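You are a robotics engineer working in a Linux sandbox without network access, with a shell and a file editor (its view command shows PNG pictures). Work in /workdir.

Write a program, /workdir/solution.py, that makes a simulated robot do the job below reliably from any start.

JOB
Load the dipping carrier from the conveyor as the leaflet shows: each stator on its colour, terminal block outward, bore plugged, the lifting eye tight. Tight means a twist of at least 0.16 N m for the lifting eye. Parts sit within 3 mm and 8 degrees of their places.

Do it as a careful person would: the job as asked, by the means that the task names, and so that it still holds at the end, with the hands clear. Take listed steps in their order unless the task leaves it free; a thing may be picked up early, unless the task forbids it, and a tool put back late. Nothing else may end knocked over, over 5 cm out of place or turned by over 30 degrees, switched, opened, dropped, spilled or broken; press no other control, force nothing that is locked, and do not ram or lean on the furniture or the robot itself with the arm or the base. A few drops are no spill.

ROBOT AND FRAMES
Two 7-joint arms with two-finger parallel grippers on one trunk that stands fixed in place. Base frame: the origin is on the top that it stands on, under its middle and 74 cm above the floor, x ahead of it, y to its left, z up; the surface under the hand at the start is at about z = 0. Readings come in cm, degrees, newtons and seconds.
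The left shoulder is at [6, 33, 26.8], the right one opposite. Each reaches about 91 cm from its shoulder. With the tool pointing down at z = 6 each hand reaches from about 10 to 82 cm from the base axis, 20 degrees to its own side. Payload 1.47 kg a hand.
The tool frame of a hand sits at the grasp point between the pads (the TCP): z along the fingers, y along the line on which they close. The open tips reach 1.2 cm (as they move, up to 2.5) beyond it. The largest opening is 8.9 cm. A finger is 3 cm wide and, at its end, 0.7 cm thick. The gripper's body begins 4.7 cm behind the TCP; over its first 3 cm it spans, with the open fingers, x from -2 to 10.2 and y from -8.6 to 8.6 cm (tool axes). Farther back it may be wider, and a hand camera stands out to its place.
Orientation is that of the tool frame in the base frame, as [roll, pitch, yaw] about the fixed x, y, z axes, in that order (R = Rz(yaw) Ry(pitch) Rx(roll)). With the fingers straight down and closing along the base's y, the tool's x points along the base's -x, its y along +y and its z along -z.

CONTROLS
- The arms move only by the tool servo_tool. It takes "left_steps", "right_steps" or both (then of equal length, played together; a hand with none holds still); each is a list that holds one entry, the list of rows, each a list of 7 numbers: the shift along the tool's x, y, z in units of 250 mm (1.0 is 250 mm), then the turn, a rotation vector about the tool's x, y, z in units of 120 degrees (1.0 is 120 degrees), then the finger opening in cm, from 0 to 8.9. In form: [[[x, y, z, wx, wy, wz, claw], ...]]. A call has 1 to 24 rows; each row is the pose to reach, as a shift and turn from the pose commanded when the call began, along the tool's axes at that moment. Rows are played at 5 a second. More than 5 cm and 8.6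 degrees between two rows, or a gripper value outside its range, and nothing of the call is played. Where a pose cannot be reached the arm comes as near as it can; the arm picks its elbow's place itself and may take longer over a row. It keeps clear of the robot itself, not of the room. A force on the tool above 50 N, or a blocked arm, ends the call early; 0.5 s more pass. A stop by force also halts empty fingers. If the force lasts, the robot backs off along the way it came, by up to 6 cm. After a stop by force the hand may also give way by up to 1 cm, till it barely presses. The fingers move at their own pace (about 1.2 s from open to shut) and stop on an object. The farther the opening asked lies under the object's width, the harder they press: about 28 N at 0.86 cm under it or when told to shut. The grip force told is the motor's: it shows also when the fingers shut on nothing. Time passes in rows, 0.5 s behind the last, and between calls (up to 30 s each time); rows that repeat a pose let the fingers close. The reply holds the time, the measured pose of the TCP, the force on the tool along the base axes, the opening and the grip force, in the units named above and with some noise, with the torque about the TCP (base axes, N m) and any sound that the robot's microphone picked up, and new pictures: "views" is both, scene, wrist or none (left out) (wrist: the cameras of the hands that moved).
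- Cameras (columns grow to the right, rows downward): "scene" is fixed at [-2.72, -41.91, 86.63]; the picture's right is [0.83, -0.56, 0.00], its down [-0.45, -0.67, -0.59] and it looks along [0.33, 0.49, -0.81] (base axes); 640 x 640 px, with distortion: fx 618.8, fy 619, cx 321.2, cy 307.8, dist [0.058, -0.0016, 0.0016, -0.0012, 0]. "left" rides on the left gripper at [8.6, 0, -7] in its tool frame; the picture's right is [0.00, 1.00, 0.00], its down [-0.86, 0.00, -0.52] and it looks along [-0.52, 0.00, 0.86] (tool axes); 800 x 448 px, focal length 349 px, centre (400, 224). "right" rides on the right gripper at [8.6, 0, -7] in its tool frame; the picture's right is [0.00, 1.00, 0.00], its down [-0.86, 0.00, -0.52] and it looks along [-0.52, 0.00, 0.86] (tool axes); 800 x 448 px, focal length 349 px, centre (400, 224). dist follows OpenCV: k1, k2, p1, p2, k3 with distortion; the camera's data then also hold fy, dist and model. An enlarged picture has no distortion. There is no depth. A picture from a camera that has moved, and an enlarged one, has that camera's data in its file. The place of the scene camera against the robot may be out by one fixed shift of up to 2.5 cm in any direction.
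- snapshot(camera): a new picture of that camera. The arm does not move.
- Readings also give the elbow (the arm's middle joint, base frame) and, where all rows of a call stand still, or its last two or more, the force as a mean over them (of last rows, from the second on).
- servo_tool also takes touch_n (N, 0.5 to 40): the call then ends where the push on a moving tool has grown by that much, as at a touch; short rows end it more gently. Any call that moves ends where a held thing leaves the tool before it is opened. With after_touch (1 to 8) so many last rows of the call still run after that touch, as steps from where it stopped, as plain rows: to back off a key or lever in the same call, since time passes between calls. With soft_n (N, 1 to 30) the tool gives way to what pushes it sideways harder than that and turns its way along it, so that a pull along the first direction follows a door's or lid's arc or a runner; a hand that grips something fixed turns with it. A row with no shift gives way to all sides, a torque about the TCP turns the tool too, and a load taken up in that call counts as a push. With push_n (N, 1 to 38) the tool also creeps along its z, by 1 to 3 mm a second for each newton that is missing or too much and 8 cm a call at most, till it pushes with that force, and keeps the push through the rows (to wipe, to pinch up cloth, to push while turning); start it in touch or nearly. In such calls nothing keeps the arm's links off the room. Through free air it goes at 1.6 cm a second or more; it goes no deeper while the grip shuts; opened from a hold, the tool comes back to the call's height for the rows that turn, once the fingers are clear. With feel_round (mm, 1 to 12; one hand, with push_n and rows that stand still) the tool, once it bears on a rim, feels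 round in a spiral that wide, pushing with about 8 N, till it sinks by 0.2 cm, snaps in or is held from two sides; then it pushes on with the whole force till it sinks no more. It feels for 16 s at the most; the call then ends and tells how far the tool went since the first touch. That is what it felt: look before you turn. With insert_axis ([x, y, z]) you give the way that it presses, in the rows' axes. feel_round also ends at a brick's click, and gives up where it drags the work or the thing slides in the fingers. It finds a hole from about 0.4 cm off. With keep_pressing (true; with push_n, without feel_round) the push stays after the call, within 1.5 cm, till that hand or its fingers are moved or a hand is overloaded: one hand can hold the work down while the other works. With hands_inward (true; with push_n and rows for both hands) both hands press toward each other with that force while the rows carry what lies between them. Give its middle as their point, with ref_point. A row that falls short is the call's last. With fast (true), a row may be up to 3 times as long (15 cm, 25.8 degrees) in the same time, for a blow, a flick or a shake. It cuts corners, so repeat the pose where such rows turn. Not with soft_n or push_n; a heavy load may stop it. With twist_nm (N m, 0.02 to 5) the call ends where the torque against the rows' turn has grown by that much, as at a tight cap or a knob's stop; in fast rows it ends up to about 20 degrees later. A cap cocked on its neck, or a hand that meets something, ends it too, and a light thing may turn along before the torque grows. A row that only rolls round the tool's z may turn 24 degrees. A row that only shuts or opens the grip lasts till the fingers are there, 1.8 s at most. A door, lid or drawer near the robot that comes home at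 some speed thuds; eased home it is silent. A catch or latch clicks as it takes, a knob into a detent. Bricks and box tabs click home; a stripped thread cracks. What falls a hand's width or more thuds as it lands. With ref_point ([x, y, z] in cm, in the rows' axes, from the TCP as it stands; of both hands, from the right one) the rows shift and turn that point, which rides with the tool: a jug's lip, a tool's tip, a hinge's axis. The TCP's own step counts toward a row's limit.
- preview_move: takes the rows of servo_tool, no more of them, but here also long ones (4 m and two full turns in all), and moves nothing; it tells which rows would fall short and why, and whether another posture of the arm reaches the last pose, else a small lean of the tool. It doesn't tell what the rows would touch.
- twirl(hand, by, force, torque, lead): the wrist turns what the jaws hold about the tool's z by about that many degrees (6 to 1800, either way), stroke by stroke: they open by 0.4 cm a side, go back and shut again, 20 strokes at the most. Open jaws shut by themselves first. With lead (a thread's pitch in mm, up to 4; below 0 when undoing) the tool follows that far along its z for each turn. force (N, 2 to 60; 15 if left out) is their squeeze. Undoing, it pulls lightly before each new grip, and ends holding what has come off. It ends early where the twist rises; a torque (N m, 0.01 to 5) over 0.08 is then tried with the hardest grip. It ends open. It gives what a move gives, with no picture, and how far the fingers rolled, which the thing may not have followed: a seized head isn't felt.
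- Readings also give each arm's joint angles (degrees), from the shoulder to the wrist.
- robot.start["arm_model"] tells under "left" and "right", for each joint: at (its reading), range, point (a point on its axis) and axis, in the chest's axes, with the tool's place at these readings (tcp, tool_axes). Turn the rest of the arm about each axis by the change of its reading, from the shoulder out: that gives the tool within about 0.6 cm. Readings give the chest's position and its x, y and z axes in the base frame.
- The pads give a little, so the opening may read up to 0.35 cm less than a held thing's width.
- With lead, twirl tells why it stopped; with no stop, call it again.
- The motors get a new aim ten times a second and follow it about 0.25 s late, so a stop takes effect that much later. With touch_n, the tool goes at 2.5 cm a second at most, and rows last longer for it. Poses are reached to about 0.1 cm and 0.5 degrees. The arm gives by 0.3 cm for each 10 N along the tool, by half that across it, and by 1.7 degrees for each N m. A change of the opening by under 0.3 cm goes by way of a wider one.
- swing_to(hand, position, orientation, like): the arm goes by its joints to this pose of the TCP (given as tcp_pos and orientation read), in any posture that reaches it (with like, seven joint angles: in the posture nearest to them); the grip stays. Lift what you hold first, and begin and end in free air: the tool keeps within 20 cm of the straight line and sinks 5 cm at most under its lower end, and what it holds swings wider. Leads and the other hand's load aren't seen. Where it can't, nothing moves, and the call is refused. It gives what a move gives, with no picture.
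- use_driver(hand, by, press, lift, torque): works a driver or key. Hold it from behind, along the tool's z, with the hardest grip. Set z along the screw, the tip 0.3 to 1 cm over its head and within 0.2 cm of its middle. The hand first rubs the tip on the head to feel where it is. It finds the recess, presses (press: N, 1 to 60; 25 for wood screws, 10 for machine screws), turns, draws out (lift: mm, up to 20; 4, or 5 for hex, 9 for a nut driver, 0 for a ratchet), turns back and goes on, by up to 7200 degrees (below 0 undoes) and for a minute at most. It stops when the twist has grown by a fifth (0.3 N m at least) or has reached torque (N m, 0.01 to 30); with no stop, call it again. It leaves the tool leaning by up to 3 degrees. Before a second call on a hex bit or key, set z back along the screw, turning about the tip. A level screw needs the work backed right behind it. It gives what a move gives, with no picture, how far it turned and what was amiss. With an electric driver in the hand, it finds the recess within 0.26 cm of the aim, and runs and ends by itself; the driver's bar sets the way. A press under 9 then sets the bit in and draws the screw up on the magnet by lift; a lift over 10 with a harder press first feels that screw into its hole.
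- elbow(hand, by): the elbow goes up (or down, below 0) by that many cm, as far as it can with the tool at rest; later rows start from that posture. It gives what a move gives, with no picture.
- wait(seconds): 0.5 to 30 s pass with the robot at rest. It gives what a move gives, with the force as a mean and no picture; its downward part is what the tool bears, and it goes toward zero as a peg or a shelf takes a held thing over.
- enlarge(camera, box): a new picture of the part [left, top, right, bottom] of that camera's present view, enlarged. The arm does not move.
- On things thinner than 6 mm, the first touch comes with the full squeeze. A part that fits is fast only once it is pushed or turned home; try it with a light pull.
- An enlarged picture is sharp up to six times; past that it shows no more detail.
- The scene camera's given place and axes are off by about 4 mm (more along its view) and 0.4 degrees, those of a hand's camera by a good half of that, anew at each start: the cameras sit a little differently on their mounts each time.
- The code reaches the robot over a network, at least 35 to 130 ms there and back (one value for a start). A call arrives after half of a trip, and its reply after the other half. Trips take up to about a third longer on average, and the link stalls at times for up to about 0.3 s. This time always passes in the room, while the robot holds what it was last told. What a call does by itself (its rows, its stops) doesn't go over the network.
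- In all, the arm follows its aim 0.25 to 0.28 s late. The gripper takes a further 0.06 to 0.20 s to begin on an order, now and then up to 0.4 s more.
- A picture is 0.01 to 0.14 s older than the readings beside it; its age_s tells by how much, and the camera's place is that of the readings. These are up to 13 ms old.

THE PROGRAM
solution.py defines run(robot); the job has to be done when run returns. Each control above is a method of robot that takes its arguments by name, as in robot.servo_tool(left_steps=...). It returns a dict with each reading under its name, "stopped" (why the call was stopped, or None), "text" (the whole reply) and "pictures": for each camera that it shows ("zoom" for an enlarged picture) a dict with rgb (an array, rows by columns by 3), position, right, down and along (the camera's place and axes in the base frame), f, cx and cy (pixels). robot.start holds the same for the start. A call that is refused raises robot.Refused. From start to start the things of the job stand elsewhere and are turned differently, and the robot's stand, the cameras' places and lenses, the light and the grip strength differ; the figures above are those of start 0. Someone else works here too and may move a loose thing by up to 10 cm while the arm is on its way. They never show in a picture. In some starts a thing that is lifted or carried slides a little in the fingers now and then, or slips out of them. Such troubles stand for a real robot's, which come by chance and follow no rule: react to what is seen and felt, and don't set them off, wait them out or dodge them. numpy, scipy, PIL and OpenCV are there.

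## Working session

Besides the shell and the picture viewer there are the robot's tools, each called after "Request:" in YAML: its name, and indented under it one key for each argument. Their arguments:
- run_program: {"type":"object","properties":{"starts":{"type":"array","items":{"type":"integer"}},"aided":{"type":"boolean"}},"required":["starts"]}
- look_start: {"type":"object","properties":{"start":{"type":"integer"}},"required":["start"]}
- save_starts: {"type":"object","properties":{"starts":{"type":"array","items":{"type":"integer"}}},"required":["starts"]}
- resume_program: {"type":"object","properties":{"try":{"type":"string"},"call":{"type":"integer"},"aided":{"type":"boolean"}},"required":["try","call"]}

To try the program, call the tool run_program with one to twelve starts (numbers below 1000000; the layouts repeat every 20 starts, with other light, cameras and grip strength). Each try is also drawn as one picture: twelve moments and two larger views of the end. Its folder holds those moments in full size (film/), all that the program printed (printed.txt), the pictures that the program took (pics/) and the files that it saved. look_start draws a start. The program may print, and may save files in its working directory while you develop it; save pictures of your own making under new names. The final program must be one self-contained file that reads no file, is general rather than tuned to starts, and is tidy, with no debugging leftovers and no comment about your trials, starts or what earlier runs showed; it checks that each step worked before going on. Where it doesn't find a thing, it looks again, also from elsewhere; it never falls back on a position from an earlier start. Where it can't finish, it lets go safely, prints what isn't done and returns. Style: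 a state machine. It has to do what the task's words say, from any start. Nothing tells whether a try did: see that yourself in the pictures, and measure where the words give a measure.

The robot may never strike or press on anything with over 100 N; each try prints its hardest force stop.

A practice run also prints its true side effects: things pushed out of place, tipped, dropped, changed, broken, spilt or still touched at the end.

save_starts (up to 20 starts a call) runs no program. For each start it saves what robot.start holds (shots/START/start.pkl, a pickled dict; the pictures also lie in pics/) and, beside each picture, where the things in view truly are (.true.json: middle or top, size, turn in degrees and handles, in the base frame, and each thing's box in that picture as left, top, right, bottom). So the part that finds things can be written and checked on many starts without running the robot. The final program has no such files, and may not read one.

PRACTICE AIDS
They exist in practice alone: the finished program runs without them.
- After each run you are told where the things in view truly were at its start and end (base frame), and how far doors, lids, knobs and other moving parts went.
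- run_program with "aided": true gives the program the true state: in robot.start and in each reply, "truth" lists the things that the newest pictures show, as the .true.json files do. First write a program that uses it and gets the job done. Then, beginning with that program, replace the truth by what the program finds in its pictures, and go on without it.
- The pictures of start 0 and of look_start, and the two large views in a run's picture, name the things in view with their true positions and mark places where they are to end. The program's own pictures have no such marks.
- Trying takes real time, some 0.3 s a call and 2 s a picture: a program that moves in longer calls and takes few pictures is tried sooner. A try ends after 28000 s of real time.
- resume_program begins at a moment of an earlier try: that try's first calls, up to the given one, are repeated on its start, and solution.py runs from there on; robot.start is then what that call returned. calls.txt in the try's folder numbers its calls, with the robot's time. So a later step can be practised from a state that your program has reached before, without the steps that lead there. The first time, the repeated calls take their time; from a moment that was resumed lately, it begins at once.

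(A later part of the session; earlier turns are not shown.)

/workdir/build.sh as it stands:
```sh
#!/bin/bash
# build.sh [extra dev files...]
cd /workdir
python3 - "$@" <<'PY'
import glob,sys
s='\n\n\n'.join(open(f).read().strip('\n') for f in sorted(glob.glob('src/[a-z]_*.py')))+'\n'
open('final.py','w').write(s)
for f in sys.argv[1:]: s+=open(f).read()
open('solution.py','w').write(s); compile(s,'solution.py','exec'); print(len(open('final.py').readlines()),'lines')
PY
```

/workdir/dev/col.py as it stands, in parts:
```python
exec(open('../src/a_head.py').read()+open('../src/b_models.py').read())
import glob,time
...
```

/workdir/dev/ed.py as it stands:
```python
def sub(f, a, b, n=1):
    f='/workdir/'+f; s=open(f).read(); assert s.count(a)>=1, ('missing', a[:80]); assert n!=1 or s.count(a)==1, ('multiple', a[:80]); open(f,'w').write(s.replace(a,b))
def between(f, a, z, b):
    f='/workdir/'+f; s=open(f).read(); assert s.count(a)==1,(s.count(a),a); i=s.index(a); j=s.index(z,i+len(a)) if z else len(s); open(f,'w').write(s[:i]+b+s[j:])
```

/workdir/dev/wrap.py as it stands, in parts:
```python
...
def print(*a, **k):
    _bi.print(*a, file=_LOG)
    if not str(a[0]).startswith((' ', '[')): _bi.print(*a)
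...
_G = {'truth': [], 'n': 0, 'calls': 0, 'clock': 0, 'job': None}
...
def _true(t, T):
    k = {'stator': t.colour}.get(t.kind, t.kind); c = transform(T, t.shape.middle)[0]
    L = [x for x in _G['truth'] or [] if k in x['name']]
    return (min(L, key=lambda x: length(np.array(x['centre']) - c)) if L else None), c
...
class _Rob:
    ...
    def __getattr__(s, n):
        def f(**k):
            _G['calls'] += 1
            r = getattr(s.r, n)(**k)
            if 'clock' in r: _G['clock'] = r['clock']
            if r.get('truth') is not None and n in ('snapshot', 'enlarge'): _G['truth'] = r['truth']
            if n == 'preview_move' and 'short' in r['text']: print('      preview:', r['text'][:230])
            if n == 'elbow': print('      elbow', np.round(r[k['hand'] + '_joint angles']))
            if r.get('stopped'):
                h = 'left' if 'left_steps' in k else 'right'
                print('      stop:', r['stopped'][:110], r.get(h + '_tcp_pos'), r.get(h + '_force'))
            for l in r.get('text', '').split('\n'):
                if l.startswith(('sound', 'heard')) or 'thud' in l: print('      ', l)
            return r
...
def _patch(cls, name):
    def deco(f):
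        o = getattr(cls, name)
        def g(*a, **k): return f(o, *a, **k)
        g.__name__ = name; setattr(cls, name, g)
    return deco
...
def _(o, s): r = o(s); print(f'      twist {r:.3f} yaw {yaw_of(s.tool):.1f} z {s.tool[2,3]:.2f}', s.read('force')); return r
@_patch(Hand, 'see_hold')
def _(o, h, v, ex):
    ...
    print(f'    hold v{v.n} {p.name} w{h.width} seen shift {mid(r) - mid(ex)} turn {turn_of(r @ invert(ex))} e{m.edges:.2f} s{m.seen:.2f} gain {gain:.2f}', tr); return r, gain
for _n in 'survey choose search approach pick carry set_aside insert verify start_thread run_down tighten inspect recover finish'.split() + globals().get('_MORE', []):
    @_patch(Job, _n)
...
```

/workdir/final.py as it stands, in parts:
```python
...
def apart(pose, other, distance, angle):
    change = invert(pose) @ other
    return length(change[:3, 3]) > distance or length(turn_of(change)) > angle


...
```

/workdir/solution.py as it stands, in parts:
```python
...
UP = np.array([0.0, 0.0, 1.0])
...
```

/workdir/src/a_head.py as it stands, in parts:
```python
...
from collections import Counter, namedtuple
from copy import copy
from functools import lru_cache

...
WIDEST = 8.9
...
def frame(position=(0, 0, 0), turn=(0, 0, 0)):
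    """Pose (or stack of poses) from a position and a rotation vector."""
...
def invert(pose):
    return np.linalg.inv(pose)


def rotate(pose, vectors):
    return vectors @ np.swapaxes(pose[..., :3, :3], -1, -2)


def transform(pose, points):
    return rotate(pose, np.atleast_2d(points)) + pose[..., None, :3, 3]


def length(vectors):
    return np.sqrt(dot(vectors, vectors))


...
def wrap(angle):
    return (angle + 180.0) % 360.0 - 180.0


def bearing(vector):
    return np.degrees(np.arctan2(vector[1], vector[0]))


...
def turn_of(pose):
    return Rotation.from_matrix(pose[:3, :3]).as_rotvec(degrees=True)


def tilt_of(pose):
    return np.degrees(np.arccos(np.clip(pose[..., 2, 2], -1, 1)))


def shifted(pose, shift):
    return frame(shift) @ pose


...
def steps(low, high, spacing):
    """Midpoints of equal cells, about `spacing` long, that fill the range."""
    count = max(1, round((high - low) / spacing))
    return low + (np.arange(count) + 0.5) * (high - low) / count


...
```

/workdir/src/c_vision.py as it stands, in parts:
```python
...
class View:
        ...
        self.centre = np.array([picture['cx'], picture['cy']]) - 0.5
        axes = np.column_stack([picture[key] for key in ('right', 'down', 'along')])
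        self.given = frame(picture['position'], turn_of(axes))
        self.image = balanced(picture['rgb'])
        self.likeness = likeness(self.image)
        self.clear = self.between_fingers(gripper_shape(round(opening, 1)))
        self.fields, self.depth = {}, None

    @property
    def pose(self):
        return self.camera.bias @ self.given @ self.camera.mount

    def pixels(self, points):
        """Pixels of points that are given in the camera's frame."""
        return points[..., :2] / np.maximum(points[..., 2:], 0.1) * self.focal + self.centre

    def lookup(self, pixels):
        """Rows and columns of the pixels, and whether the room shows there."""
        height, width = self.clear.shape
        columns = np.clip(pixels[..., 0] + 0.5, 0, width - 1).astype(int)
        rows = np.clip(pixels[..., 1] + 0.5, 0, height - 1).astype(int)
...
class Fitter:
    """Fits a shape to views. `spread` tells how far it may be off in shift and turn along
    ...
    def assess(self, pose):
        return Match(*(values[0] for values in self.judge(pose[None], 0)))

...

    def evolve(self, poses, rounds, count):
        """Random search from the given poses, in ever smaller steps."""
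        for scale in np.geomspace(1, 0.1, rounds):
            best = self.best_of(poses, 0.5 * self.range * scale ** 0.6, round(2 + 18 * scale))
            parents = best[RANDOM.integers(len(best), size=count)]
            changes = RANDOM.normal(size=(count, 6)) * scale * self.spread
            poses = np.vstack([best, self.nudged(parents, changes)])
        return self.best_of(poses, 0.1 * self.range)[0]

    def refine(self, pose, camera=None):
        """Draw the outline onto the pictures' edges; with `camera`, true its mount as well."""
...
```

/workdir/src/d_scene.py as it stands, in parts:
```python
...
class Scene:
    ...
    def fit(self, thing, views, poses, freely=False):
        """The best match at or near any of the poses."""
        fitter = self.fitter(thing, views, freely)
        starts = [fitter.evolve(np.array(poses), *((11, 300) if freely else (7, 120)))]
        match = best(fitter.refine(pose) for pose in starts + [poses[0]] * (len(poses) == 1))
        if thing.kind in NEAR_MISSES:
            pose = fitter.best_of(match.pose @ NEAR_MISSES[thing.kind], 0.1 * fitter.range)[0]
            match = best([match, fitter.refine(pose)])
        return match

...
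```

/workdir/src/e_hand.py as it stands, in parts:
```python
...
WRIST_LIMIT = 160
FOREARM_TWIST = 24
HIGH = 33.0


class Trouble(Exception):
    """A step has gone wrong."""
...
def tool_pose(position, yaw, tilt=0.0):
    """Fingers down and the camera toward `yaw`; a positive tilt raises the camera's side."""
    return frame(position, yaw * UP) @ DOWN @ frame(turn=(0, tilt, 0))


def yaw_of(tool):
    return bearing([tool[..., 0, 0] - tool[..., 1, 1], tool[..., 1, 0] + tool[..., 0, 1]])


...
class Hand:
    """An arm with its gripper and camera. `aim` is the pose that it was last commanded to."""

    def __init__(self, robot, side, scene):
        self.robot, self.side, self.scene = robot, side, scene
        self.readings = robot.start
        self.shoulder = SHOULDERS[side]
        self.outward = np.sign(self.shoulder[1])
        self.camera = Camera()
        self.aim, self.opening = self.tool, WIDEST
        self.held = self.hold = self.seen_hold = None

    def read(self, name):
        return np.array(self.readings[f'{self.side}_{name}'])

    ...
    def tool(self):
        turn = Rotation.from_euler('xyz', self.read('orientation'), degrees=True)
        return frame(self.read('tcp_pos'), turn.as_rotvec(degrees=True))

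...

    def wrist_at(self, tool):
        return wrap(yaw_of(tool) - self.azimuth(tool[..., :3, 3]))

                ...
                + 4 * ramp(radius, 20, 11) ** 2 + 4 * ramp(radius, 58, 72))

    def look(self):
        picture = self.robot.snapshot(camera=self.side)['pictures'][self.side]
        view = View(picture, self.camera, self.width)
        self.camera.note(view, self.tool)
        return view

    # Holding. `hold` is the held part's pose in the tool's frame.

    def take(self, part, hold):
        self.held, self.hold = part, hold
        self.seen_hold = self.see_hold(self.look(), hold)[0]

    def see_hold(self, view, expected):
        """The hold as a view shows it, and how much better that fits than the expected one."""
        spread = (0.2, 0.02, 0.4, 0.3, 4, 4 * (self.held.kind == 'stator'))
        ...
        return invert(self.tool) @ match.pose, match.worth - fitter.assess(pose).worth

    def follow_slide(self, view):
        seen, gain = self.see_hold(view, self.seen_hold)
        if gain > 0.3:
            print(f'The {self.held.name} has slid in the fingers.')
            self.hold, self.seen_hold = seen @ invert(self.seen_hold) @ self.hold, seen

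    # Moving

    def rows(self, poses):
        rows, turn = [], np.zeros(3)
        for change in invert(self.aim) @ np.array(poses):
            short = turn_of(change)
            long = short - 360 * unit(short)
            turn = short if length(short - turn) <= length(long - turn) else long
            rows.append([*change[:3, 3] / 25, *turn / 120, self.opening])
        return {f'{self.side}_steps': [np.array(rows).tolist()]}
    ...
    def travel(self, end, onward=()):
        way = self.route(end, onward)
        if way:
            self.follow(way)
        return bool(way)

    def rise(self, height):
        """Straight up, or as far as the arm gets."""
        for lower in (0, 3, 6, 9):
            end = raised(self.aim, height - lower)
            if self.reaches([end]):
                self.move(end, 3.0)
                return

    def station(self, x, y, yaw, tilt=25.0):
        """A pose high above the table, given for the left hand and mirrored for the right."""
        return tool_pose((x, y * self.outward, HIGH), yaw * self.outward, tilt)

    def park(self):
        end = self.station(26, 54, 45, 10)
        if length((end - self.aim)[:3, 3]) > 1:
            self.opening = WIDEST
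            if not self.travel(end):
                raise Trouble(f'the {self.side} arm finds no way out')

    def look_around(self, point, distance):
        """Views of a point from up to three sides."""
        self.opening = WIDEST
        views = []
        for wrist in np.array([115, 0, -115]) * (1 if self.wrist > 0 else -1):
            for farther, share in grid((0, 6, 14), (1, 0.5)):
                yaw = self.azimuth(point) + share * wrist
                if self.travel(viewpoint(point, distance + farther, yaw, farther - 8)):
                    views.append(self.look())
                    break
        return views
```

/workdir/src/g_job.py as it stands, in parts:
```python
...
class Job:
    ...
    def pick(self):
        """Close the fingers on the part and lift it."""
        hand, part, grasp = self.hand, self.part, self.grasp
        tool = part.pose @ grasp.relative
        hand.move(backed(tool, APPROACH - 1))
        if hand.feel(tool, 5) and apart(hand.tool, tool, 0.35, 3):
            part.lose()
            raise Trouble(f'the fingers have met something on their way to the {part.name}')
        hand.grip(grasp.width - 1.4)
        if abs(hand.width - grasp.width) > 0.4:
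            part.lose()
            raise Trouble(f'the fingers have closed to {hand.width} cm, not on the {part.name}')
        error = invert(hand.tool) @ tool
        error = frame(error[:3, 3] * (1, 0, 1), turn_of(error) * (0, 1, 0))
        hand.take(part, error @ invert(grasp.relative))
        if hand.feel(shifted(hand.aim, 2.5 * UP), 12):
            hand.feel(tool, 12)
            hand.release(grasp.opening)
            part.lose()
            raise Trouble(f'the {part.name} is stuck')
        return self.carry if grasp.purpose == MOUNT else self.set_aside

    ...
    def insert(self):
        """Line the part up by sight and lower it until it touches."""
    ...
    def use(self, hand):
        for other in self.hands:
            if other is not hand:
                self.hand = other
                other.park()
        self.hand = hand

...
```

View /workdir/pics/o.png

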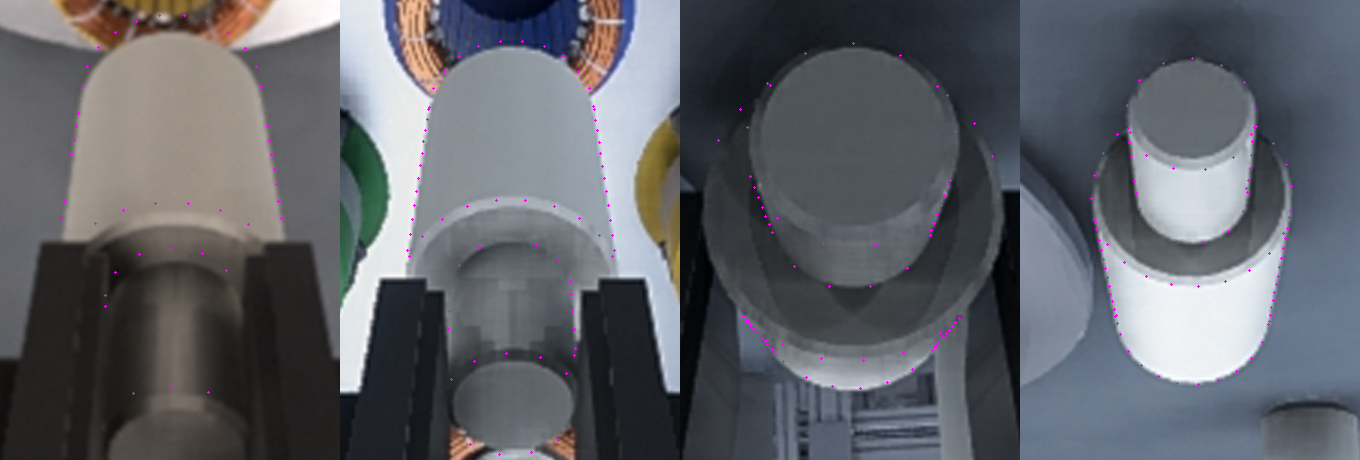

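```bash
cd /workdir && python3 - <<'EOF'
import sys; sys.path.insert(0,'dev')
from ed import *
G='src/g_job.py'; E='src/e_hand.py'; D='src/d_scene.py'; W='dev/wrap.py'
between(E,"    # Holding. `hold`","    # Moving\n","""    def follow_slide(self, view):
        \"\"\"Correct the hold if a view shows that the part has slid down or turned.\"\"\"
        part, pose = self.held, self.tool @ self.hold
        spread = (0.1, 0.02, 0.4, 0.3, 3, 4) if part.kind == 'stator' else (0, 0, 0.4, 0, 0, 0)
        fitter = Fitter(part.shape, [view], spread, axes=tool_pose(0, yaw_of(self.tool)))
        match = fitter.refine(fitter.evolve(shifted(pose, steps(-2.5, 0.4, 0.05)[:, None] * UP)))
        change = invert(pose) @ match.pose
        moved = (pose - match.pose)[2, 3] > 0.25 or length(turn_of(change)) > 2.5
        if moved and match.worth > fitter.assess(pose).worth + 0.1:
            print(f'The {part.name} has slid in the fingers.')
            self.hold = self.hold @ change

""")
sub(E,"self.held = self.hold = self.seen_hold = None","self.held = self.hold = None")
sub(E,'''"""An arm with its gripper and camera. `aim` is the pose that it was last commanded to."""''','''"""An arm with its gripper and camera. `aim` is the pose that it was last commanded to,
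    `held` the part in its fingers and `hold` that part's pose in the tool's frame."""''')
sub(G,"        hand.take(part, error @ invert(grasp.relative))\n","        hand.held, hand.hold = part, error @ invert(grasp.relative)\n")
sub('src/c_vision.py',"def evolve(self, poses, rounds, count):","def evolve(self, poses, rounds=7, count=120):")
sub(D,"*((11, 300) if freely else (7, 120))","*((11, 300) if freely else ())")
between(E,"    def park(self):","    def look_around","""    def park(self):
        \"\"\"Go out of the other arm's way, and there unwind the arm if it needs that.\"\"\"
        end = self.station(26, 54, 45, 10)
        if length((end - self.aim)[:3, 3]) > 1:
            self.opening = WIDEST
            if not self.travel(end):
                raise Trouble(f'the {self.side} arm finds no way out')
        if self.wound_up:
            with suppress(self.robot.Refused):
                self.readings = self.robot.swing_to(
                    hand=self.side, position=self.read('tcp_pos').tolist(),
                    orientation=self.read('orientation').tolist(), like=PARK_POSTURE)
                self.aim = self.tool

""")
sub(E,"""    def wrist_at(self, tool):""","""    @property
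    def wound_up(self):
        return abs(self.read('joint angles')[2]) > UPPER_ARM_TWIST

    def wrist_at(self, tool):""")
sub(E,"FOREARM_TWIST = 24\n","FOREARM_TWIST = 24\nUPPER_ARM_TWIST = 90\nPARK_POSTURE = [-46, -47, 0, 140, 0, 75, 0]\n")
sub('src/a_head.py',"from copy import copy\n","from contextlib import suppress\nfrom copy import copy\n")
sub(G,"""            if other is not hand:
                self.hand = other""","""            if other is not hand or other.wound_up:
                self.hand = other""")
between(W,"@_patch(Hand, 'see_hold')","for _n in 'survey","""@_patch(Hand, 'follow_slide')
def _(o, h, v):
    old = h.hold; o(h, v); p = h.held
    x, c = _true(p, h.tool @ old); mid = lambda T: transform(T, p.shape.middle)[0]
    tr = '' if x is None else f"TRUE shift {rotate(invert(h.tool), x['centre'] - c)} yaw {wrap(x['yaw'] - bearing((h.tool @ old)[:3,0])):.0f} tilt {x['tilt']} (exp {tilt_of(h.tool @ old):.0f})"
    print(f'    hold v{v.n} {p.name} w{h.width} used {mid(h.hold) - mid(old)} {turn_of(h.hold @ invert(old))}', tr)
""")
sub(W,"if n == 'elbow': print('      elbow',","if n in ('elbow', 'swing_to'): print('      ' + n,")
sub(W,"""            r = getattr(s.r, n)(**k)
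""","""            try: r = getattr(s.r, n)(**k)
            except s.Refused as e: print('      REFUSED', n, str(e)[:200]); raise
""")
EOF
cat > dev/x_elbow.py <<'EOF'

def _setup(job):
    h = job.hands[0]; job.hands[1].park()
    print([j['range'] for j in job.robot.start['arm_model']['right']['joints']] if 'joints' in job.robot.start['arm_model']['right'] else str(job.robot.start['arm_model']['right'])[:900])
    def show(t): print(t, h.tool[:3,3], h.read('joint angles').round(), h.read('elbow'), _G['clock'])
    for like in ([140,10,-150,110,0,70,0],[-110,5,120,110,0,70,0]):
        h.travel(tool_pose((48,-38,33),0)); show('start')
        try: h.readings = job.robot.swing_to(hand='right', position=[48,-38,33], orientation=h.read('orientation').tolist(), like=like); h.aim = h.tool
        except job.robot.Refused as e: print(e)
        show('flipped'); h.park(); show('park')
    raise SystemExit
EOF
./build.sh dev/x_elbow.py dev/wrap.py; sed -i 's/raise SystemExit/raise Exception("end")/' solution.py
```

```text
1587 lines
```

Request:
run_program:
  starts: [8]
  aided: true

```text
start 8: the program ran to its end; ended at 41 s after 17 calls; force stops 0; side effects: none; picture: runs/013_start8/film.png
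truly, at the start (base frame, cm): blue-banded stator middle [35.0, 21.5, 9.4], turned 90.0 degrees; red-banded stator middle [35.0, 30.4, 9.4], turned -90.0 degrees; green-banded stator middle [35.0, 39.2, 9.4], turned 0.0 degrees; yellow-banded stator middle [35.0, 48.1, 9.4], turned -180.0 degrees; masking plug middle [34.8, -19.1, 3.6], turned -20.0 degrees; masking plug middle [26.3, -16.6, 3.6], turned -149.0 degrees; masking plug middle [18.0, -30.8, 3.6], turned 126.0 degrees; masking plug middle [18.8, -15.0, 3.6], turned 104.0 degrees; lifting eye middle [35.7, -30.1, 2.8], turned 1.0 degrees; small pallet middle [35.0, 21.5, 6.8], turned -90.0 degrees; small pallet middle [35.0, 30.4, 6.8], turned -90.0 degrees; dipping carrier middle [33.0, 0.0, 5.0], turned -90.0 degrees; small pallet middle [35.0, 39.2, 6.8], turned -90.0 degrees; leaflet middle [64.4, 3.1, 13.3], turned -89.0 degrees; small pallet middle [35.0, 48.1, 6.8], turned -90.0 degrees
truly, at the end (base frame, cm): blue-banded stator middle [35.0, 21.5, 9.4], turned 90.0 degrees; red-banded stator middle [35.0, 30.4, 9.4], turned -90.0 degrees; green-banded stator middle [35.0, 39.2, 9.4], turned 0.0 degrees; yellow-banded stator middle [35.0, 48.1, 9.4], turned -180.0 degrees; masking plug middle [34.8, -19.1, 3.6], turned -20.0 degrees; masking plug middle [26.3, -16.6, 3.6], turned -149.0 degrees; masking plug middle [18.0, -30.8, 3.6], turned 126.0 degrees; lifting eye middle [35.7, -30.1, 2.8], turned 1.0 degrees; small pallet middle [35.0, 48.1, 6.8], turned -90.0 degrees; small pallet middle [35.0, 39.2, 6.8], turned -90.0 degrees; small pallet middle [35.0, 30.4, 6.8], turned -90.0 degrees; small pallet middle [35.0, 21.5, 6.8], turned -90.0 degrees
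{'at': [61.83, -28.49, -24.64, 126.84, -11.66, 79.64, -138.02], 'range': [[-175.0, 175.0], [-116.0, 118.0], [-175.0, 175.0], [-3.0, 181.0], [-175.0, 175.0], [-95.0, 178.0], [-175.0, 175.0]], 'point': [[6.0, -33.0, 0.0], [6.0, -33.0, 0.0], [-0.6, -45.32, 25.76], [3.31, -42.66, 28.03], [30.41, -20.36, 29.33], [30.41, -20.36, 29.33], [36.06, -15.28, 19.63]], 'axis': [[0.0, 0.0, 1.0], [-0.8815, 0.4721, 0.0], [-0.2252, -0.4205, 0.8789], [-0.6283, 0.7521, 0.1988], [0.731, 0.6582, -0.18], [-0.6691, 0.7431, 0.0001], [-0.0002, 0.0, -1.0]], 'slides': [False, False, False, False, False, False, False], 'tcp': [36.06, -15.28, 4.65], 'tool_axes': [[-1.0, -0.0003, 0.0002], [-0.0003, 1.0, 0.0], [-0.0002, 0.0, -1.0]]}
start [ 47.89 -37.96  32.99] [ 18. -12. -22. 112.  -4.  79.  -3.] [  5.34 -35.3   56.43] 15.4
flipped [ 47.94 -38.    33.05] [ 133.   14. -145.  112.    8.   80.  -14.] [  6.45 -29.14  56.27] 18.6
park [ 26.05 -54.02  32.8 ] [-45. -46.  -1. 141.  -1.  75.  -1.] [ -6.41 -20.83  50.69] 26.6
start [ 48.17 -38.01  32.99] [-24. -11.  16. 112.   3.  79.  -9.] [  5.99 -31.41  56.48] 29.6
flipped [ 47.97 -38.01  33.05] [-111.   28.  120.  111.  -25.   84.   15.] [  5.86 -45.59  53.79] 32.8
park [ 26.03 -54.05  33.07] [-45. -46.  -1. 140.  -0.  76.  -1.] [ -6.54 -20.75  50.71] 41.2
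Traceback (most recent call last):
  File "solution.py", line 1677, in run
    globals().get('_setup', lambda j: None)(job)
    ~~~~~~~~~~~~~~~~~~~~~~~~~~~~~~~~~~~~~~~^^^^^
  File "solution.py", line 1598, in _setup
    raise Exception("end")
Exception: end
```

```bash
cd /workdir && cat runs/013_start8/log.txt | cut -c1-250 | head -30
```

```text
{'at': [61.83, -28.49, -24.64, 126.84, -11.66, 79.64, -138.02], 'range': [[-175.0, 175.0], [-116.0, 118.0], [-175.0, 175.0], [-3.0, 181.0], [-175.0, 175.0], [-95.0, 178.0], [-175.0, 175.0]], 'point': [[6.0, -33.0, 0.0], [6.0, -33.0, 0.0], [-0.6, -45.
start [ 47.89 -37.96  32.99] [ 18. -12. -22. 112.  -4.  79.  -3.] [  5.34 -35.3   56.43] 15.4
      swing_to [ 133.   14. -145.  112.    8.   80.  -14.]
flipped [ 47.94 -38.    33.05] [ 133.   14. -145.  112.    8.   80.  -14.] [  6.45 -29.14  56.27] 18.6
      swing_to [-45. -46.  -1. 141.  -1.  75.  -1.]
park [ 26.05 -54.02  32.8 ] [-45. -46.  -1. 141.  -1.  75.  -1.] [ -6.41 -20.83  50.69] 26.6
start [ 48.17 -38.01  32.99] [-24. -11.  16. 112.   3.  79.  -9.] [  5.99 -31.41  56.48] 29.6
      swing_to [-111.   28.  120.  111.  -25.   84.   15.]
flipped [ 47.97 -38.01  33.05] [-111.   28.  120.  111.  -25.   84.   15.] [  5.86 -45.59  53.79] 32.8
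      elbow [-174.   58.  150.  138.  -31.   87.   31.]
      swing_to [-45. -46.  -1. 140.  -0.  76.  -1.]
park [ 26.03 -54.05  33.07] [-45. -46.  -1. 140.  -0.  76.  -1.] [ -6.54 -20.75  50.71] 41.2
Traceback (most recent call last):
  File "solution.py", line 1677, in run
    globals().get('_setup', lambda j: None)(job)
    ~~~~~~~~~~~~~~~~~~~~~~~~~~~~~~~~~~~~~~~^^^^^
  File "solution.py", line 1598, in _setup
    raise Exception("end")
Exception: end
```

```bash
cd /workdir && python3 - <<'EOF'
import sys; sys.path.insert(0,'dev')
from ed import *
G='src/g_job.py'; E='src/e_hand.py'; D='src/d_scene.py'; W='dev/wrap.py'
between(E,"    def park(self):","    def look_around","""    def park(self):
        \"\"\"Go out of the other arm's way; by the joints if the arm is wound up or stuck.\"\"\"
        end, self.opening = self.station(26, 54, 45, 10), WIDEST
        stuck = apart(self.aim, end, 1, 5) and not self.travel(end)
        if stuck:
            self.rise(HIGH + 6)
        if stuck or self.wound_up:
            angles = Rotation.from_matrix(end[:3, :3]).as_euler('xyz', degrees=True)
            with suppress(self.robot.Refused):
                self.readings = self.robot.swing_to(hand=self.side, position=end[:3, 3].tolist(),
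                                                    orientation=angles.tolist(), like=PARK_POSTURE)
                self.aim = self.tool

""")
EOF
./build.sh dev/wrap.py
```

```text
1586 lines
```

Request:
run_program:
  starts: [11,16,19,2,5,9,4,1]
  aided: true

```text
start 11: the program ran to its end; ended at 520 s after 299 calls; force stops 0; side effects: none; picture: runs/014_start11/film.png
truly, at the start (base frame, cm): blue-banded stator middle [25.0, 26.5, 9.4], turned 90.0 degrees; red-banded stator middle [25.0, 35.3, 9.4], turned -90.0 degrees; green-banded stator middle [25.0, 44.2, 9.4], turned 0.0 degrees; yellow-banded stator middle [25.0, 53.1, 9.4], turned 180.0 degrees; masking plug middle [23.6, -20.6, 3.6], turned -90.0 degrees; masking plug middle [22.6, -13.5, 3.6], turned 18.0 degrees; masking plug middle [31.4, -33.5, 3.6], turned 116.0 degrees; masking plug middle [7.9, -24.5, 3.6], turned -62.0 degrees; lifting eye middle [16.9, -14.7, 2.8], turned -61.0 degrees; leaflet middle [54.4, 18.4, 13.3], turned -94.0 degrees; small pallet middle [25.0, 26.5, 6.8], turned -90.0 degrees; small pallet middle [25.0, 35.3, 6.8], turned -90.0 degrees; small pallet middle [25.0, 44.2, 6.8], turned -90.0 degrees; small pallet middle [25.0, 53.1, 6.8], turned -90.0 degrees; dipping carrier middle [23.0, 5.0, 5.0], turned -90.0 degrees
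truly, at the end (base frame, cm): blue-banded stator middle [27.9, 0.1, 3.8], turned -45.0 degrees; red-banded stator middle [18.2, 9.8, 3.8], turned 135.0 degrees; green-banded stator middle [27.8, 9.8, 3.8], turned 45.0 degrees; yellow-banded stator middle [18.2, 0.1, 3.8], turned -136.0 degrees; masking plug middle [18.2, 9.7, 4.3], turned 13.0 degrees; masking plug middle [27.8, 9.7, 4.3], turned 8.0 degrees; masking plug middle [18.2, 0.1, 4.3], turned 175.0 degrees; masking plug middle [27.9, 0.2, 4.3], turned 8.0 degrees; lifting eye middle [23.0, 5.0, 11.6], turned -68.0 degrees; small pallet middle [24.9, 53.0, 6.8], turned -90.0 degrees; small pallet middle [24.9, 44.2, 6.8], turned -90.0 degrees; small pallet middle [25.0, 35.3, 6.8], turned -90.0 degrees; small pallet middle [25.0, 26.5, 6.8], turned -90.0 degrees
The carrier is loaded.

start 16: the program ran to its end; ended at 548 s after 312 calls; force stops 0; side effects: none; picture: runs/014_start16/film.png
truly, at the start (base frame, cm): blue-banded stator middle [25.0, 21.5, 9.4], turned 90.0 degrees; red-banded stator middle [25.0, 30.4, 9.4], turned -90.0 degrees; green-banded stator middle [25.0, 39.2, 9.4], turned 0.0 degrees; yellow-banded stator middle [25.0, 48.1, 9.4], turned -180.0 degrees; masking plug middle [29.4, -21.8, 3.6], turned 14.0 degrees; masking plug middle [25.5, -15.2, 3.6], turned -140.0 degrees; masking plug middle [43.2, -15.5, 3.6], turned 138.0 degrees; masking plug middle [3.4, -20.3, 3.6], turned 115.0 degrees; lifting eye middle [16.8, -21.5, 2.8], turned -164.0 degrees; leaflet middle [50.6, 10.7, 13.3], turned -95.0 degrees; small pallet middle [25.0, 21.5, 6.8], turned -90.0 degrees; small pallet middle [25.0, 30.4, 6.8], turned -90.0 degrees; small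 pallet middle [25.0, 39.2, 6.8], turned -90.0 degrees; dipping carrier middle [23.0, 0.0, 5.0], turned -90.0 degrees; small pallet middle [25.0, 48.1, 6.8], turned -90.0 degrees
truly, at the end (base frame, cm): blue-banded stator middle [27.9, -4.8, 3.8], turned -45.0 degrees; red-banded stator middle [18.3, 4.8, 3.8], turned 135.0 degrees; green-banded stator middle [27.8, 4.8, 3.8], turned 44.0 degrees; yellow-banded stator middle [18.2, -4.8, 3.8], turned -136.0 degrees; masking plug middle [27.7, 4.8, 4.3], turned 38.0 degrees; masking plug middle [18.3, 4.7, 4.3], turned -43.0 degrees; masking plug middle [27.9, -4.9, 4.3], turned 166.0 degrees; lifting eye middle [23.0, 0.0, 11.6], turned -68.0 degrees; small pallet middle [24.9, 48.0, 6.8], turned -90.0 degrees; small pallet middle [24.9, 39.2, 6.8], turned -90.0 degrees; small pallet middle [25.0, 30.4, 6.8], turned -90.0 degrees
The carrier is loaded.

start 19: the program ran to its end; ended at 604 s after 329 calls; force stops 0; side effects: none; picture: runs/014_start19/film.png
truly, at the start (base frame, cm): blue-banded stator middle [35.0, 21.5, 9.4], turned 90.0 degrees; red-banded stator middle [35.0, 30.3, 9.4], turned -90.0 degrees; green-banded stator middle [35.0, 39.2, 9.4], turned 0.0 degrees; yellow-banded stator middle [35.0, 48.1, 9.4], turned 180.0 degrees; masking plug middle [19.7, 15.9, 3.6], turned 93.0 degrees; masking plug middle [11.3, -6.3, 3.6], turned -70.0 degrees; masking plug middle [12.2, -20.7, 3.6], turned 68.0 degrees; masking plug middle [30.7, -20.1, 3.6], turned -108.0 degrees; lifting eye middle [45.6, -16.5, 2.8], turned -62.0 degrees; small pallet middle [35.0, 30.3, 6.8], turned -90.0 degrees; small pallet middle [35.0, 39.2, 6.8], turned -90.0 degrees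; small pallet middle [35.0, 21.5, 6.8], turned -90.0 degrees; small pallet middle [35.0, 48.1, 6.8], turned -90.0 degrees; leaflet middle [64.5, 10.9, 13.3], turned -85.0 degrees; dipping carrier middle [33.0, 0.0, 5.0], turned -90.0 degrees
truly, at the end (base frame, cm): blue-banded stator middle [37.9, -4.9, 3.8], turned -45.0 degrees; red-banded stator middle [28.2, 4.8, 3.8], turned 135.0 degrees; green-banded stator middle [37.8, 4.8, 3.8], turned 46.0 degrees; yellow-banded stator middle [28.2, -4.9, 3.8], turned -135.0 degrees; masking plug middle [37.8, -4.9, 4.3], turned 96.0 degrees; masking plug middle [28.1, 4.7, 4.3], turned -20.0 degrees; masking plug middle [28.2, -4.9, 4.3], turned 41.0 degrees; masking plug middle [37.8, 4.8, 4.3], turned -93.0 degrees; lifting eye middle [33.0, 0.0, 11.6], turned 111.0 degrees; small pallet middle [35.0, 48.0, 6.8], turned -90.0 degrees; small pallet middle [34.9, 39.1, 6.8], turned -90.0 degrees; small pallet middle [35.0, 30.3, 6.8], turned -90.0 degrees; small pallet middle [35.0, 21.5, 6.8], turned -90.0 degrees
The plug has not gone in.
The carrier is loaded.

start 2: the program ran to its end; ended at 598 s after 329 calls; force stops 0; side effects: none; picture: runs/014_start2/film.png
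truly, at the start (base frame, cm): blue-banded stator middle [30.0, 36.5, 9.4], turned 90.0 degrees; red-banded stator middle [30.0, 45.3, 9.4], turned -90.0 degrees; green-banded stator middle [30.0, 54.2, 9.4], turned 0.0 degrees; yellow-banded stator middle [30.0, 63.1, 9.4], turned 180.0 degrees; masking plug middle [7.1, -14.3, 3.6], turned -34.0 degrees; masking plug middle [36.4, -1.6, 3.6], turned -115.0 degrees; lifting eye middle [18.9, -24.2, 2.8], turned -176.0 degrees; leaflet middle [54.2, 8.1, 13.3], turned -86.0 degrees; small pallet middle [30.0, 54.2, 6.8], turned -90.0 degrees; small pallet middle [30.0, 45.3, 6.8], turned -90.0 degrees; small pallet middle [30.0, 63.1, 6.8], turned -90.0 degrees; small pallet middle [30.0, 36.5, 6.8], turned -90.0 degrees; dipping carrier middle [28.0, 15.0, 5.0], turned -90.0 degrees
truly, at the end (base frame, cm): blue-banded stator middle [32.9, 10.2, 3.8], turned -45.0 degrees; red-banded stator middle [23.3, 19.8, 3.8], turned 135.0 degrees; green-banded stator middle [32.9, 19.8, 3.8], turned 45.0 degrees; yellow-banded stator middle [23.3, 10.3, 3.8], turned -135.0 degrees; masking plug middle [32.9, 19.7, 4.3], turned -5.0 degrees; masking plug middle [23.2, 10.3, 4.3], turned 30.0 degrees; masking plug middle [32.8, 10.2, 4.3], turned 42.0 degrees; masking plug middle [23.3, 19.8, 4.3], turned -129.0 degrees; lifting eye middle [28.0, 15.0, 11.6], turned -89.0 degrees; small pallet middle [30.0, 54.1, 6.8], turned -90.0 degrees; small pallet middle [30.0, 45.3, 6.8], turned -90.0 degrees; small pallet middle [30.0, 63.1, 6.8], turned -90.0 degrees; small pallet middle [30.0, 36.5, 6.8], turned -90.0 degrees
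The carrier is loaded.

start 5: the program ran to its end; ended at 106 s after 65 calls; force stops 0; side effects: small stator blue is still touched; picture: runs/014_start5/film.png
truly, at the start (base frame, cm): blue-banded stator middle [30.0, 16.5, 9.4], turned 90.0 degrees; red-banded stator middle [30.0, 25.3, 9.4], turned -90.0 degrees; green-banded stator middle [30.0, 34.2, 9.4], turned 0.0 degrees; yellow-banded stator middle [30.0, 43.1, 9.4], turned 180.0 degrees; masking plug middle [34.5, -27.0, 3.6], turned -37.0 degrees; masking plug middle [20.0, -24.2, 3.6], turned 142.0 degrees; masking plug middle [11.1, 7.5, 3.6], turned -39.0 degrees; masking plug middle [26.2, -38.4, 3.6], turned 162.0 degrees; lifting eye middle [25.9, -24.5, 2.8], turned -59.0 degrees; small pallet middle [30.0, 16.5, 6.8], turned -90.0 degrees; small pallet middle [30.0, 25.3, 6.8], turned -90.0 degrees; small pallet middle [30.0, 34.2, 6.8], turned -90.0 degrees; leaflet middle [56.6, -9.5, 13.3], turned -91.0 degrees; dipping carrier middle [28.0, -5.0, 5.0], turned -90.0 degrees; small pallet middle [30.0, 43.1, 6.8], turned -90.0 degrees
truly, at the end (base frame, cm): blue-banded stator middle [32.7, -9.8, 11.1], turned -45.0 degrees; red-banded stator middle [30.0, 25.3, 9.4], turned -90.0 degrees; green-banded stator middle [30.0, 34.2, 9.4], turned 0.0 degrees; yellow-banded stator middle [30.0, 43.1, 9.4], turned 180.0 degrees; masking plug middle [34.5, -27.0, 3.6], turned -37.0 degrees; masking plug middle [20.0, -24.2, 3.6], turned 142.0 degrees; masking plug middle [26.2, -38.4, 3.6], turned 162.0 degrees; lifting eye middle [25.9, -24.5, 2.8], turned -59.0 degrees; dipping carrier middle [28.0, -5.0, 5.0], turned -90.0 degrees; leaflet middle [56.6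, -9.5, 13.3], turned -91.0 degrees; small pallet middle [30.0, 16.5, 6.8], turned -90.0 degrees; small pallet middle [30.0, 25.3, 6.8], turned -90.0 degrees; small pallet middle [30.0, 34.2, 6.8], turned -90.0 degrees
insert: the carrier is not where it was
Traceback (most recent call last):
  File "solution.py", line 1666, in run
    job.run()
    ~~~~~~~^^
  File "solution.py", line 1263, in run
    state = state()
  File "solution.py", line 1628, in g
    def g(*a, **k): return f(o, *a, **k)
                           ~^^^^^^^^^^^^
  File "solution.py", line 1661, in _
    return o(s)
  File "solution.py", line 1390, in set_aside
    for tool in resting_tools(hand, self.grasp.purpose):
                ~~~~~~~~~~~~~^^^^^^^^^^^^^^^^^^^^^^^^^^
  File "solution.py", line 1202, in resting_tools
    for place in free_places(hand)[:12:3]:
                 ~~~~~~~~~~~^^^^^^
  File "solution.py", line 1190, in free_places
    places = scene.carrier.pose[:3, 3] + grid(steps(-20, 26, 3), steps(-48, 48, 3), [0])
             ~~~~~~~~~~~~~~~~~~^^^^^^^
TypeError: 'NoneType' object is not subscriptable

start 9: the program ran to its end; ended at 521 s after 326 calls; force stops 0; side effects: none; picture: runs/014_start9/film.png
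truly, at the start (base frame, cm): blue-banded stator middle [30.0, 16.5, 9.4], turned 90.0 degrees; red-banded stator middle [30.0, 25.4, 9.4], turned -90.0 degrees; green-banded stator middle [30.0, 34.2, 9.4], turned 0.0 degrees; yellow-banded stator middle [30.0, 43.1, 9.4], turned -180.0 degrees; masking plug middle [24.0, -26.4, 3.6], turned -25.0 degrees; masking plug middle [38.8, -46.2, 3.6], turned 49.0 degrees; masking plug middle [26.2, -35.9, 3.6], turned -2.0 degrees; masking plug middle [44.9, -23.2, 3.6], turned -168.0 degrees; lifting eye middle [3.1, -10.7, 2.8], turned 135.0 degrees; small pallet middle [30.0, 16.5, 6.8], turned -90.0 degrees; small pallet middle [30.0, 25.4, 6.8], turned -90.0 degrees; leaflet middle [59.4, -3.6, 13.3], turned -87.0 degrees; dipping carrier middle [28.0, -5.0, 5.0], turned -90.0 degrees; small pallet middle [30.0, 34.2, 6.8], turned -90.0 degrees; small pallet middle [30.0, 43.1, 6.8], turned -90.0 degrees
truly, at the end (base frame, cm): blue-banded stator middle [32.9, -9.9, 3.8], turned -44.0 degrees; red-banded stator middle [23.2, -0.2, 3.8], turned 136.0 degrees; green-banded stator middle [32.8, -0.2, 3.8], turned 43.0 degrees; yellow-banded stator middle [23.2, -9.9, 3.8], turned -135.0 degrees; masking plug middle [32.8, -0.2, 4.3], turned 4.0 degrees; masking plug middle [23.2, -9.9, 4.3], turned 95.0 degrees; masking plug middle [32.9, -9.9, 4.3], turned -38.0 degrees; masking plug middle [23.2, -0.2, 4.3], turned -44.0 degrees; lifting eye middle [3.1, -10.7, 2.8], turned 135.0 degrees; small pallet middle [30.0, 43.1, 6.8], turned -90.0 degrees; small pallet middle [29.9, 34.2, 6.8], turned -90.0 degrees; small pallet middle [30.0, 25.4, 6.8], turned -90.0 degrees
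The blue stator has not gone in.
pick: the right arm has fallen short
pick: the right arm has fallen short
pick: the right arm has fallen short
pick: the right arm has fallen short
pick: the right arm has fallen short
pick: the right arm has fallen short
pick: the right arm has fallen short
pick: the right arm has fallen short
pick: the right arm has fallen short
pick: the right arm has fallen short
Not done: the lifting eye is not tight.

start 4: the program ran to its end; ended at 549 s after 317 calls; force stops 0; side effects: none; picture: runs/014_start4/film.png
truly, at the start (base frame, cm): blue-banded stator middle [25.0, 26.5, 9.4], turned 90.0 degrees; red-banded stator middle [25.0, 35.4, 9.4], turned -90.0 degrees; green-banded stator middle [25.0, 44.2, 9.4], turned 0.0 degrees; yellow-banded stator middle [25.0, 53.1, 9.4], turned -180.0 degrees; masking plug middle [27.9, -25.1, 3.6], turned -173.0 degrees; masking plug middle [40.6, -8.9, 3.6], turned 14.0 degrees; masking plug middle [35.2, -16.0, 3.6], turned 119.0 degrees; masking plug middle [13.8, -15.7, 3.6], turned 79.0 degrees; lifting eye middle [1.0, -16.3, 2.8], turned 22.0 degrees; leaflet middle [52.8, 17.8, 13.3], turned -98.0 degrees; small pallet middle [25.0, 26.5, 6.8], turned -90.0 degrees; small pallet middle [25.0, 35.4, 6.8], turned -90.0 degrees; dipping carrier middle [23.0, 5.0, 5.0], turned -90.0 degrees; small pallet middle [25.0, 44.2, 6.8], turned -90.0 degrees; small pallet middle [25.0, 53.1, 6.8], turned -90.0 degrees
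truly, at the end (base frame, cm): blue-banded stator middle [27.8, 0.3, 3.8], turned -45.0 degrees; red-banded stator middle [18.3, 9.9, 3.8], turned 135.0 degrees; green-banded stator middle [27.7, 9.8, 3.8], turned 45.0 degrees; yellow-banded stator middle [18.2, 0.3, 3.8], turned -135.0 degrees; masking plug middle [27.9, 0.3, 4.3], turned -61.0 degrees; masking plug middle [18.2, 9.9, 4.3], turned 35.0 degrees; masking plug middle [18.2, 0.2, 4.3], turned 155.0 degrees; masking plug middle [27.7, 9.7, 4.3], turned 59.0 degrees; lifting eye middle [23.0, 5.0, 11.6], turned 70.0 degrees; small pallet middle [25.0, 53.0, 6.8], turned -90.0 degrees; small pallet middle [24.9, 44.2, 6.8], turned -90.0 degrees; small pallet middle [25.0, 35.4, 6.8], turned -90.0 degrees; small pallet middle [25.0, 26.5, 6.8], turned -90.0 degrees
The red stator has slid in the fingers.
The green stator has slid in the fingers.
The yellow stator has slid in the fingers.
The carrier is loaded.

start 1: the program ran to its end; ended at 390 s after 220 calls; force stops 0; side effects: none; picture: runs/014_start1/film.png
truly, at the start (base frame, cm): blue-banded stator middle [25.0, 26.5, 9.4], turned 90.0 degrees; red-banded stator middle [25.0, 35.4, 9.4], turned -90.0 degrees; green-banded stator middle [25.0, 44.2, 9.4], turned 0.0 degrees; yellow-banded stator middle [25.0, 53.1, 9.4], turned -180.0 degrees; masking plug middle [23.9, -16.0, 3.6], turned 150.0 degrees; masking plug middle [28.4, -9.7, 3.6], turned -179.0 degrees; masking plug middle [24.1, -29.4, 3.6], turned -5.0 degrees; masking plug middle [13.1, -14.7, 3.6], turned 53.0 degrees; lifting eye middle [35.9, -25.6, 2.8], turned -174.0 degrees; leaflet middle [50.7, 4.5, 13.3], turned -86.0 degrees; small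 pallet middle [25.0, 26.5, 6.8], turned -90.0 degrees; small pallet middle [25.0, 35.4, 6.8], turned -90.0 degrees; dipping carrier middle [23.0, 5.0, 5.0], turned -90.0 degrees; small pallet middle [25.0, 44.2, 6.8], turned -90.0 degrees; small pallet middle [25.0, 53.1, 6.8], turned -90.0 degrees
truly, at the end (base frame, cm): blue-banded stator middle [27.2, 6.2, 3.8], turned -19.0 degrees; red-banded stator middle [25.0, 35.4, 9.4], turned -90.0 degrees; green-banded stator middle [25.0, 44.2, 9.4], turned 0.0 degrees; yellow-banded stator middle [25.0, 53.1, 9.4], turned -180.0 degrees; masking plug middle [23.9, -16.0, 3.6], turned 150.0 degrees; masking plug middle [28.4, -9.7, 3.6], turned -179.0 degrees; masking plug middle [24.1, -29.4, 3.6], turned -5.0 degrees; masking plug middle [13.1, -14.7, 3.6], turned 53.0 degrees; lifting eye middle [35.9, -25.6, 2.8], turned -174.0 degrees; small pallet middle [25.0, 53.1, 6.8], turned -90.0 degrees; small pallet middle [25.0, 44.2, 6.8], turned -90.0 degrees; small pallet middle [25.0, 35.4, 6.8], turned -90.0 degrees; small pallet middle [25.0, 26.5, 6.8], turned -90.0 degrees
carry: the blue stator has left the fingers
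The blue stator is nowhere in sight.
The blue stator is nowhere in sight.
Not done: the blue stator is not on its seat; the red stator is not on its seat; the green stator is not on its seat; the yellow stator is not on its seat; the blue bore is not plugged; the red bore is not plugged; the green bore is not plugged; the yellow bore is not plugged; the lifting eye is not tight.
```

```bash
cd /workdir; echo == 5; grep -E "carrier|hold|INSERT|view 1[56]" runs/014_start5/log.txt | cut -c1-190 | head -12; echo == 9; grep -B12 "not gone" runs/014_start9/log.txt | cut -c1-190;  grep -m1 -B9 "fallen short" runs/014_start9/log.txt | cut -c1-250; echo == 19; grep -B14 "not gone" runs/014_start19/log.txt | cut -c1-190; echo == 1; grep -A16 "CARRY" runs/014_start1/log.txt | cut -c1-190 | head -24
```

```text
== 5
    ok carrier (27.83,-4.78,0.00) yaw 0.1 tilt 0.0 c0.92 e0.81 s3.4 | err [-0.18  0.22 -0.05] yaw -90.0 tilt 0
[60 t102 cpu15] INSERT blue stator blue
    hold v14 blue stator w5.41 used [0. 0. 0.] [-0.  0. -0.] TRUE shift [ 0.1  -0.03  0.01] yaw 0 tilt 0 (exp 0)
    ok carrier (27.94,-4.98,0.00) yaw -0.2 tilt 0.0 c0.62 e0.51 s0.9 | err [-0.06  0.02 -0.05] yaw -90.0 tilt 0
    view 15 left [32.7  -9.71  7.12] yaw -45 lean 0 J [ 53  19   5 120  -3  41  15]
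    hold v15 blue stator w5.41 used [0. 0. 0.] [-0.  0. -0.] TRUE shift [ 0.01 -0.01  0.03] yaw -0 tilt 0 (exp 0)
    NO carrier (27.98,-5.05,0.00) yaw 0.0 tilt 0.0 c0.46 e0.41 s0.8 | err [-0.02 -0.05 -0.05] yaw -90.0 tilt 0
    LOSE carrier (27.94,-4.98,0.00) yaw -0.2 tilt 0.0 | err [-0.06  0.02 -0.05] yaw -90.0 tilt 0
insert: the carrier is not where it was
    places = scene.carrier.pose[:3, 3] + grid(steps(-20, 26, 3), steps(-48, 48, 3), [0])
== 9
    ok blue stator (30.01,16.51,6.30) yaw 90.1 tilt 0.0 c0.54 e0.70 s1.0 | err [ 0.01  0.   -0.02] yaw 90.0 tilt 0
[54 t96 cpu18] PICK blue stator blue
    grasp left purpose 0 cost 0.61 width 5.4 open 7.3 pitch 0 lean 0 wrist 125
[58 t104 cpu18] CARRY blue stator blue
[61 t111 cpu18] INSERT blue stator blue
    view 14 left [32.75 -9.9  15.08] yaw -45 lean 0 J [ 58  12   0 116   0  52  13]
    hold v14 blue stator w5.4 used [0. 0. 0.] [0. 0. 0.] TRUE shift [-0.04 -0.04  0.05] yaw 0 tilt 0 (exp 0)
    ok carrier (27.97,-4.98,0.00) yaw -0.1 tilt 0.0 c0.63 e0.51 s0.9 | err [-0.03  0.02 -0.05] yaw -90.0 tilt 0
    view 15 left [32.74 -9.71  6.99] yaw -45 lean 0 J [ 61  19  -3 120   2  40  12]
    hold v15 blue stator w5.4 used [0. 0. 0.] [0. 0. 0.] TRUE shift [0.03 0.02 0.06] yaw 0 tilt 0 (exp 0)
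    ok carrier (28.05,-5.01,0.00) yaw 0.1 tilt 0.0 c0.49 e0.54 s0.8 | err [ 0.05 -0.01 -0.05] yaw -90.0 tilt 0
      stop: stopped in row 7 (left hand): the force on the tool changed by as much as was asked; the commanded pose now li [32.94, -9.91, 5.24] [-1.8, -0.1, -2.3]
The blue stator has not gone in.
[231 t408 cpu36] VERIFY plug yellow
    view 50 right [23.07 -9.95 15.31] yaw 22 lean 0 J [ 34 -33  20 158  13  54  21]
    ok plug (23.12,-9.89,0.70) yaw -158.4 tilt 0.0 c0.77 e0.79 s0.6 | err [-0.07  0.02 -0.02] yaw 95.0 tilt 0
[232 t408 cpu36] APPROACH lifting eye None
      elbow [ 72. -57.  26. 180.  37.  53. 110.]
    view 51 right [  3.95 -11.32  10.18] yaw -45 lean 10 J [ 72 -57  26 180  37  53 110]
    ok lifting eye (3.11,-10.66,0.00) yaw -45.1 tilt 0.0 c0.84 e0.82 s1.0 | err [ 0.    0.04 -0.07] yaw 135.0 tilt 0
[236 t415 cpu37] PICK lifting eye None
    grasp right purpose 1 cost 0.92 width 0.9 open 2.8 pitch -10 lean 10 wrist -142
pick: the right arm has fallen short
== 19
    view 41 right [ 12.94 -19.67  13.81] yaw 58 lean 10 J [ 34 -66  28 172  23  82 -19]
    ok plug (12.20,-20.72,0.00) yaw 118.4 tilt 0.0 c0.89 e0.84 s1.0 | err [ 0.   -0.02 -0.02] yaw 68.0 tilt 0
[184 t327 cpu28] PICK plug yellow
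    grasp right purpose 0 cost 0.24 width 1.6 open 3.5 pitch -10 lean 10 wrist -5
[188 t336 cpu28] CARRY plug yellow
      elbow [ 99. -14. -45. 133.  -9.  68.  14.]
[191 t342 cpu28] INSERT plug yellow
    view 42 right [28.49 -4.7  18.81] yaw 45 lean 10 J [ 99 -14 -45 133  -9  68  14]
    hold v42 plug w1.56 used [0. 0. 0.] [ 0. -0.  0.] TRUE shift [ 0.02  0.01 -0.08] yaw -50 tilt 0 (exp 0)
    ok yellow stator (28.26,-4.81,0.70) yaw -134.9 tilt 0.0 c0.66 e0.57 s1.0 | err [-0.04 -0.   -0.02] yaw -135.0 tilt 0
    view 43 right [28.48 -4.64 15.  ] yaw 45 lean 10 J [ 98 -10 -46 137  -7  61  12]
    hold v43 plug w1.56 used [0. 0. 0.] [ 0. -0.  0.] TRUE shift [-0.04  0.04 -0.08] yaw -50 tilt 0 (exp 0)
    ok yellow stator (28.30,-4.82,0.70) yaw -114.3 tilt 0.0 c0.50 e0.54 s1.0 | err [-0.   -0.01 -0.02] yaw -135.0 tilt 0
      stop: stopped in row 10 (right hand): the force on the tool changed by as much as was asked; the commanded pose now  [28.52, -4.53, 12.21] [-2.2, -0.2, 0.7]
The plug has not gone in.
== 1
[58 t103 cpu16] CARRY blue stator blue
      stop: stopped in row 10 (left hand): the held thing left the tool; the commanded pose is now the measured one [27.79, 0.16, 15.12] [0.4, 0.0, -0.3]
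       heard: thud
carry: the blue stator has left the fingers
    LOSE blue stator (27.78,0.19,11.18) yaw -45.1 tilt 0.3 | err [  2.77 -26.32   4.86] yaw 90.0 tilt 0
[61 t109 cpu16] RECOVER blue stator blue
[64 t112 cpu16] SEARCH blue stator blue
    view 14 left [31.91  6.97 26.5 ] yaw 59 lean 8 J [ 22 -23  16 133  15  69  90]
    view 15 left [32.22 -6.24 26.46] yaw -57 lean 8 J [ 35   6  22 103  -2  80   1]
    view 16 left [19.98 -1.06 26.51] yaw -172 lean 8 J [  51  -24   18  133   -1   67 -103]
    view 17 left [30.02 49.88 33.13] yaw 10 lean 22 J [-22 -56 -14 148  -4  66 -21]
    view 18 left [37.95 27.84 33.12] yaw -0 lean 22 J [ -9 -51  15 146  12  62  -1]
    view 19 left [22.1  15.   33.19] yaw -25 lean 15 J [ 11 -68  22 146  21  85  -2]
      elbow [ 38. -44.   8. 145.   9.  54.  -9.]
    view 20 left [29.91  6.12 33.09] yaw -50 lean 25 J [ 38 -44   8 145   9  54  -9]
    view 21 left [47.98 29.99 33.01] yaw 0 lean 25 J [  7 -30  -2 137  -4  48   8]
    view 22 left [45.91 53.99 32.83] yaw 20 lean 25 J [ -6 -26 -20 132  -8  47  -2]
```

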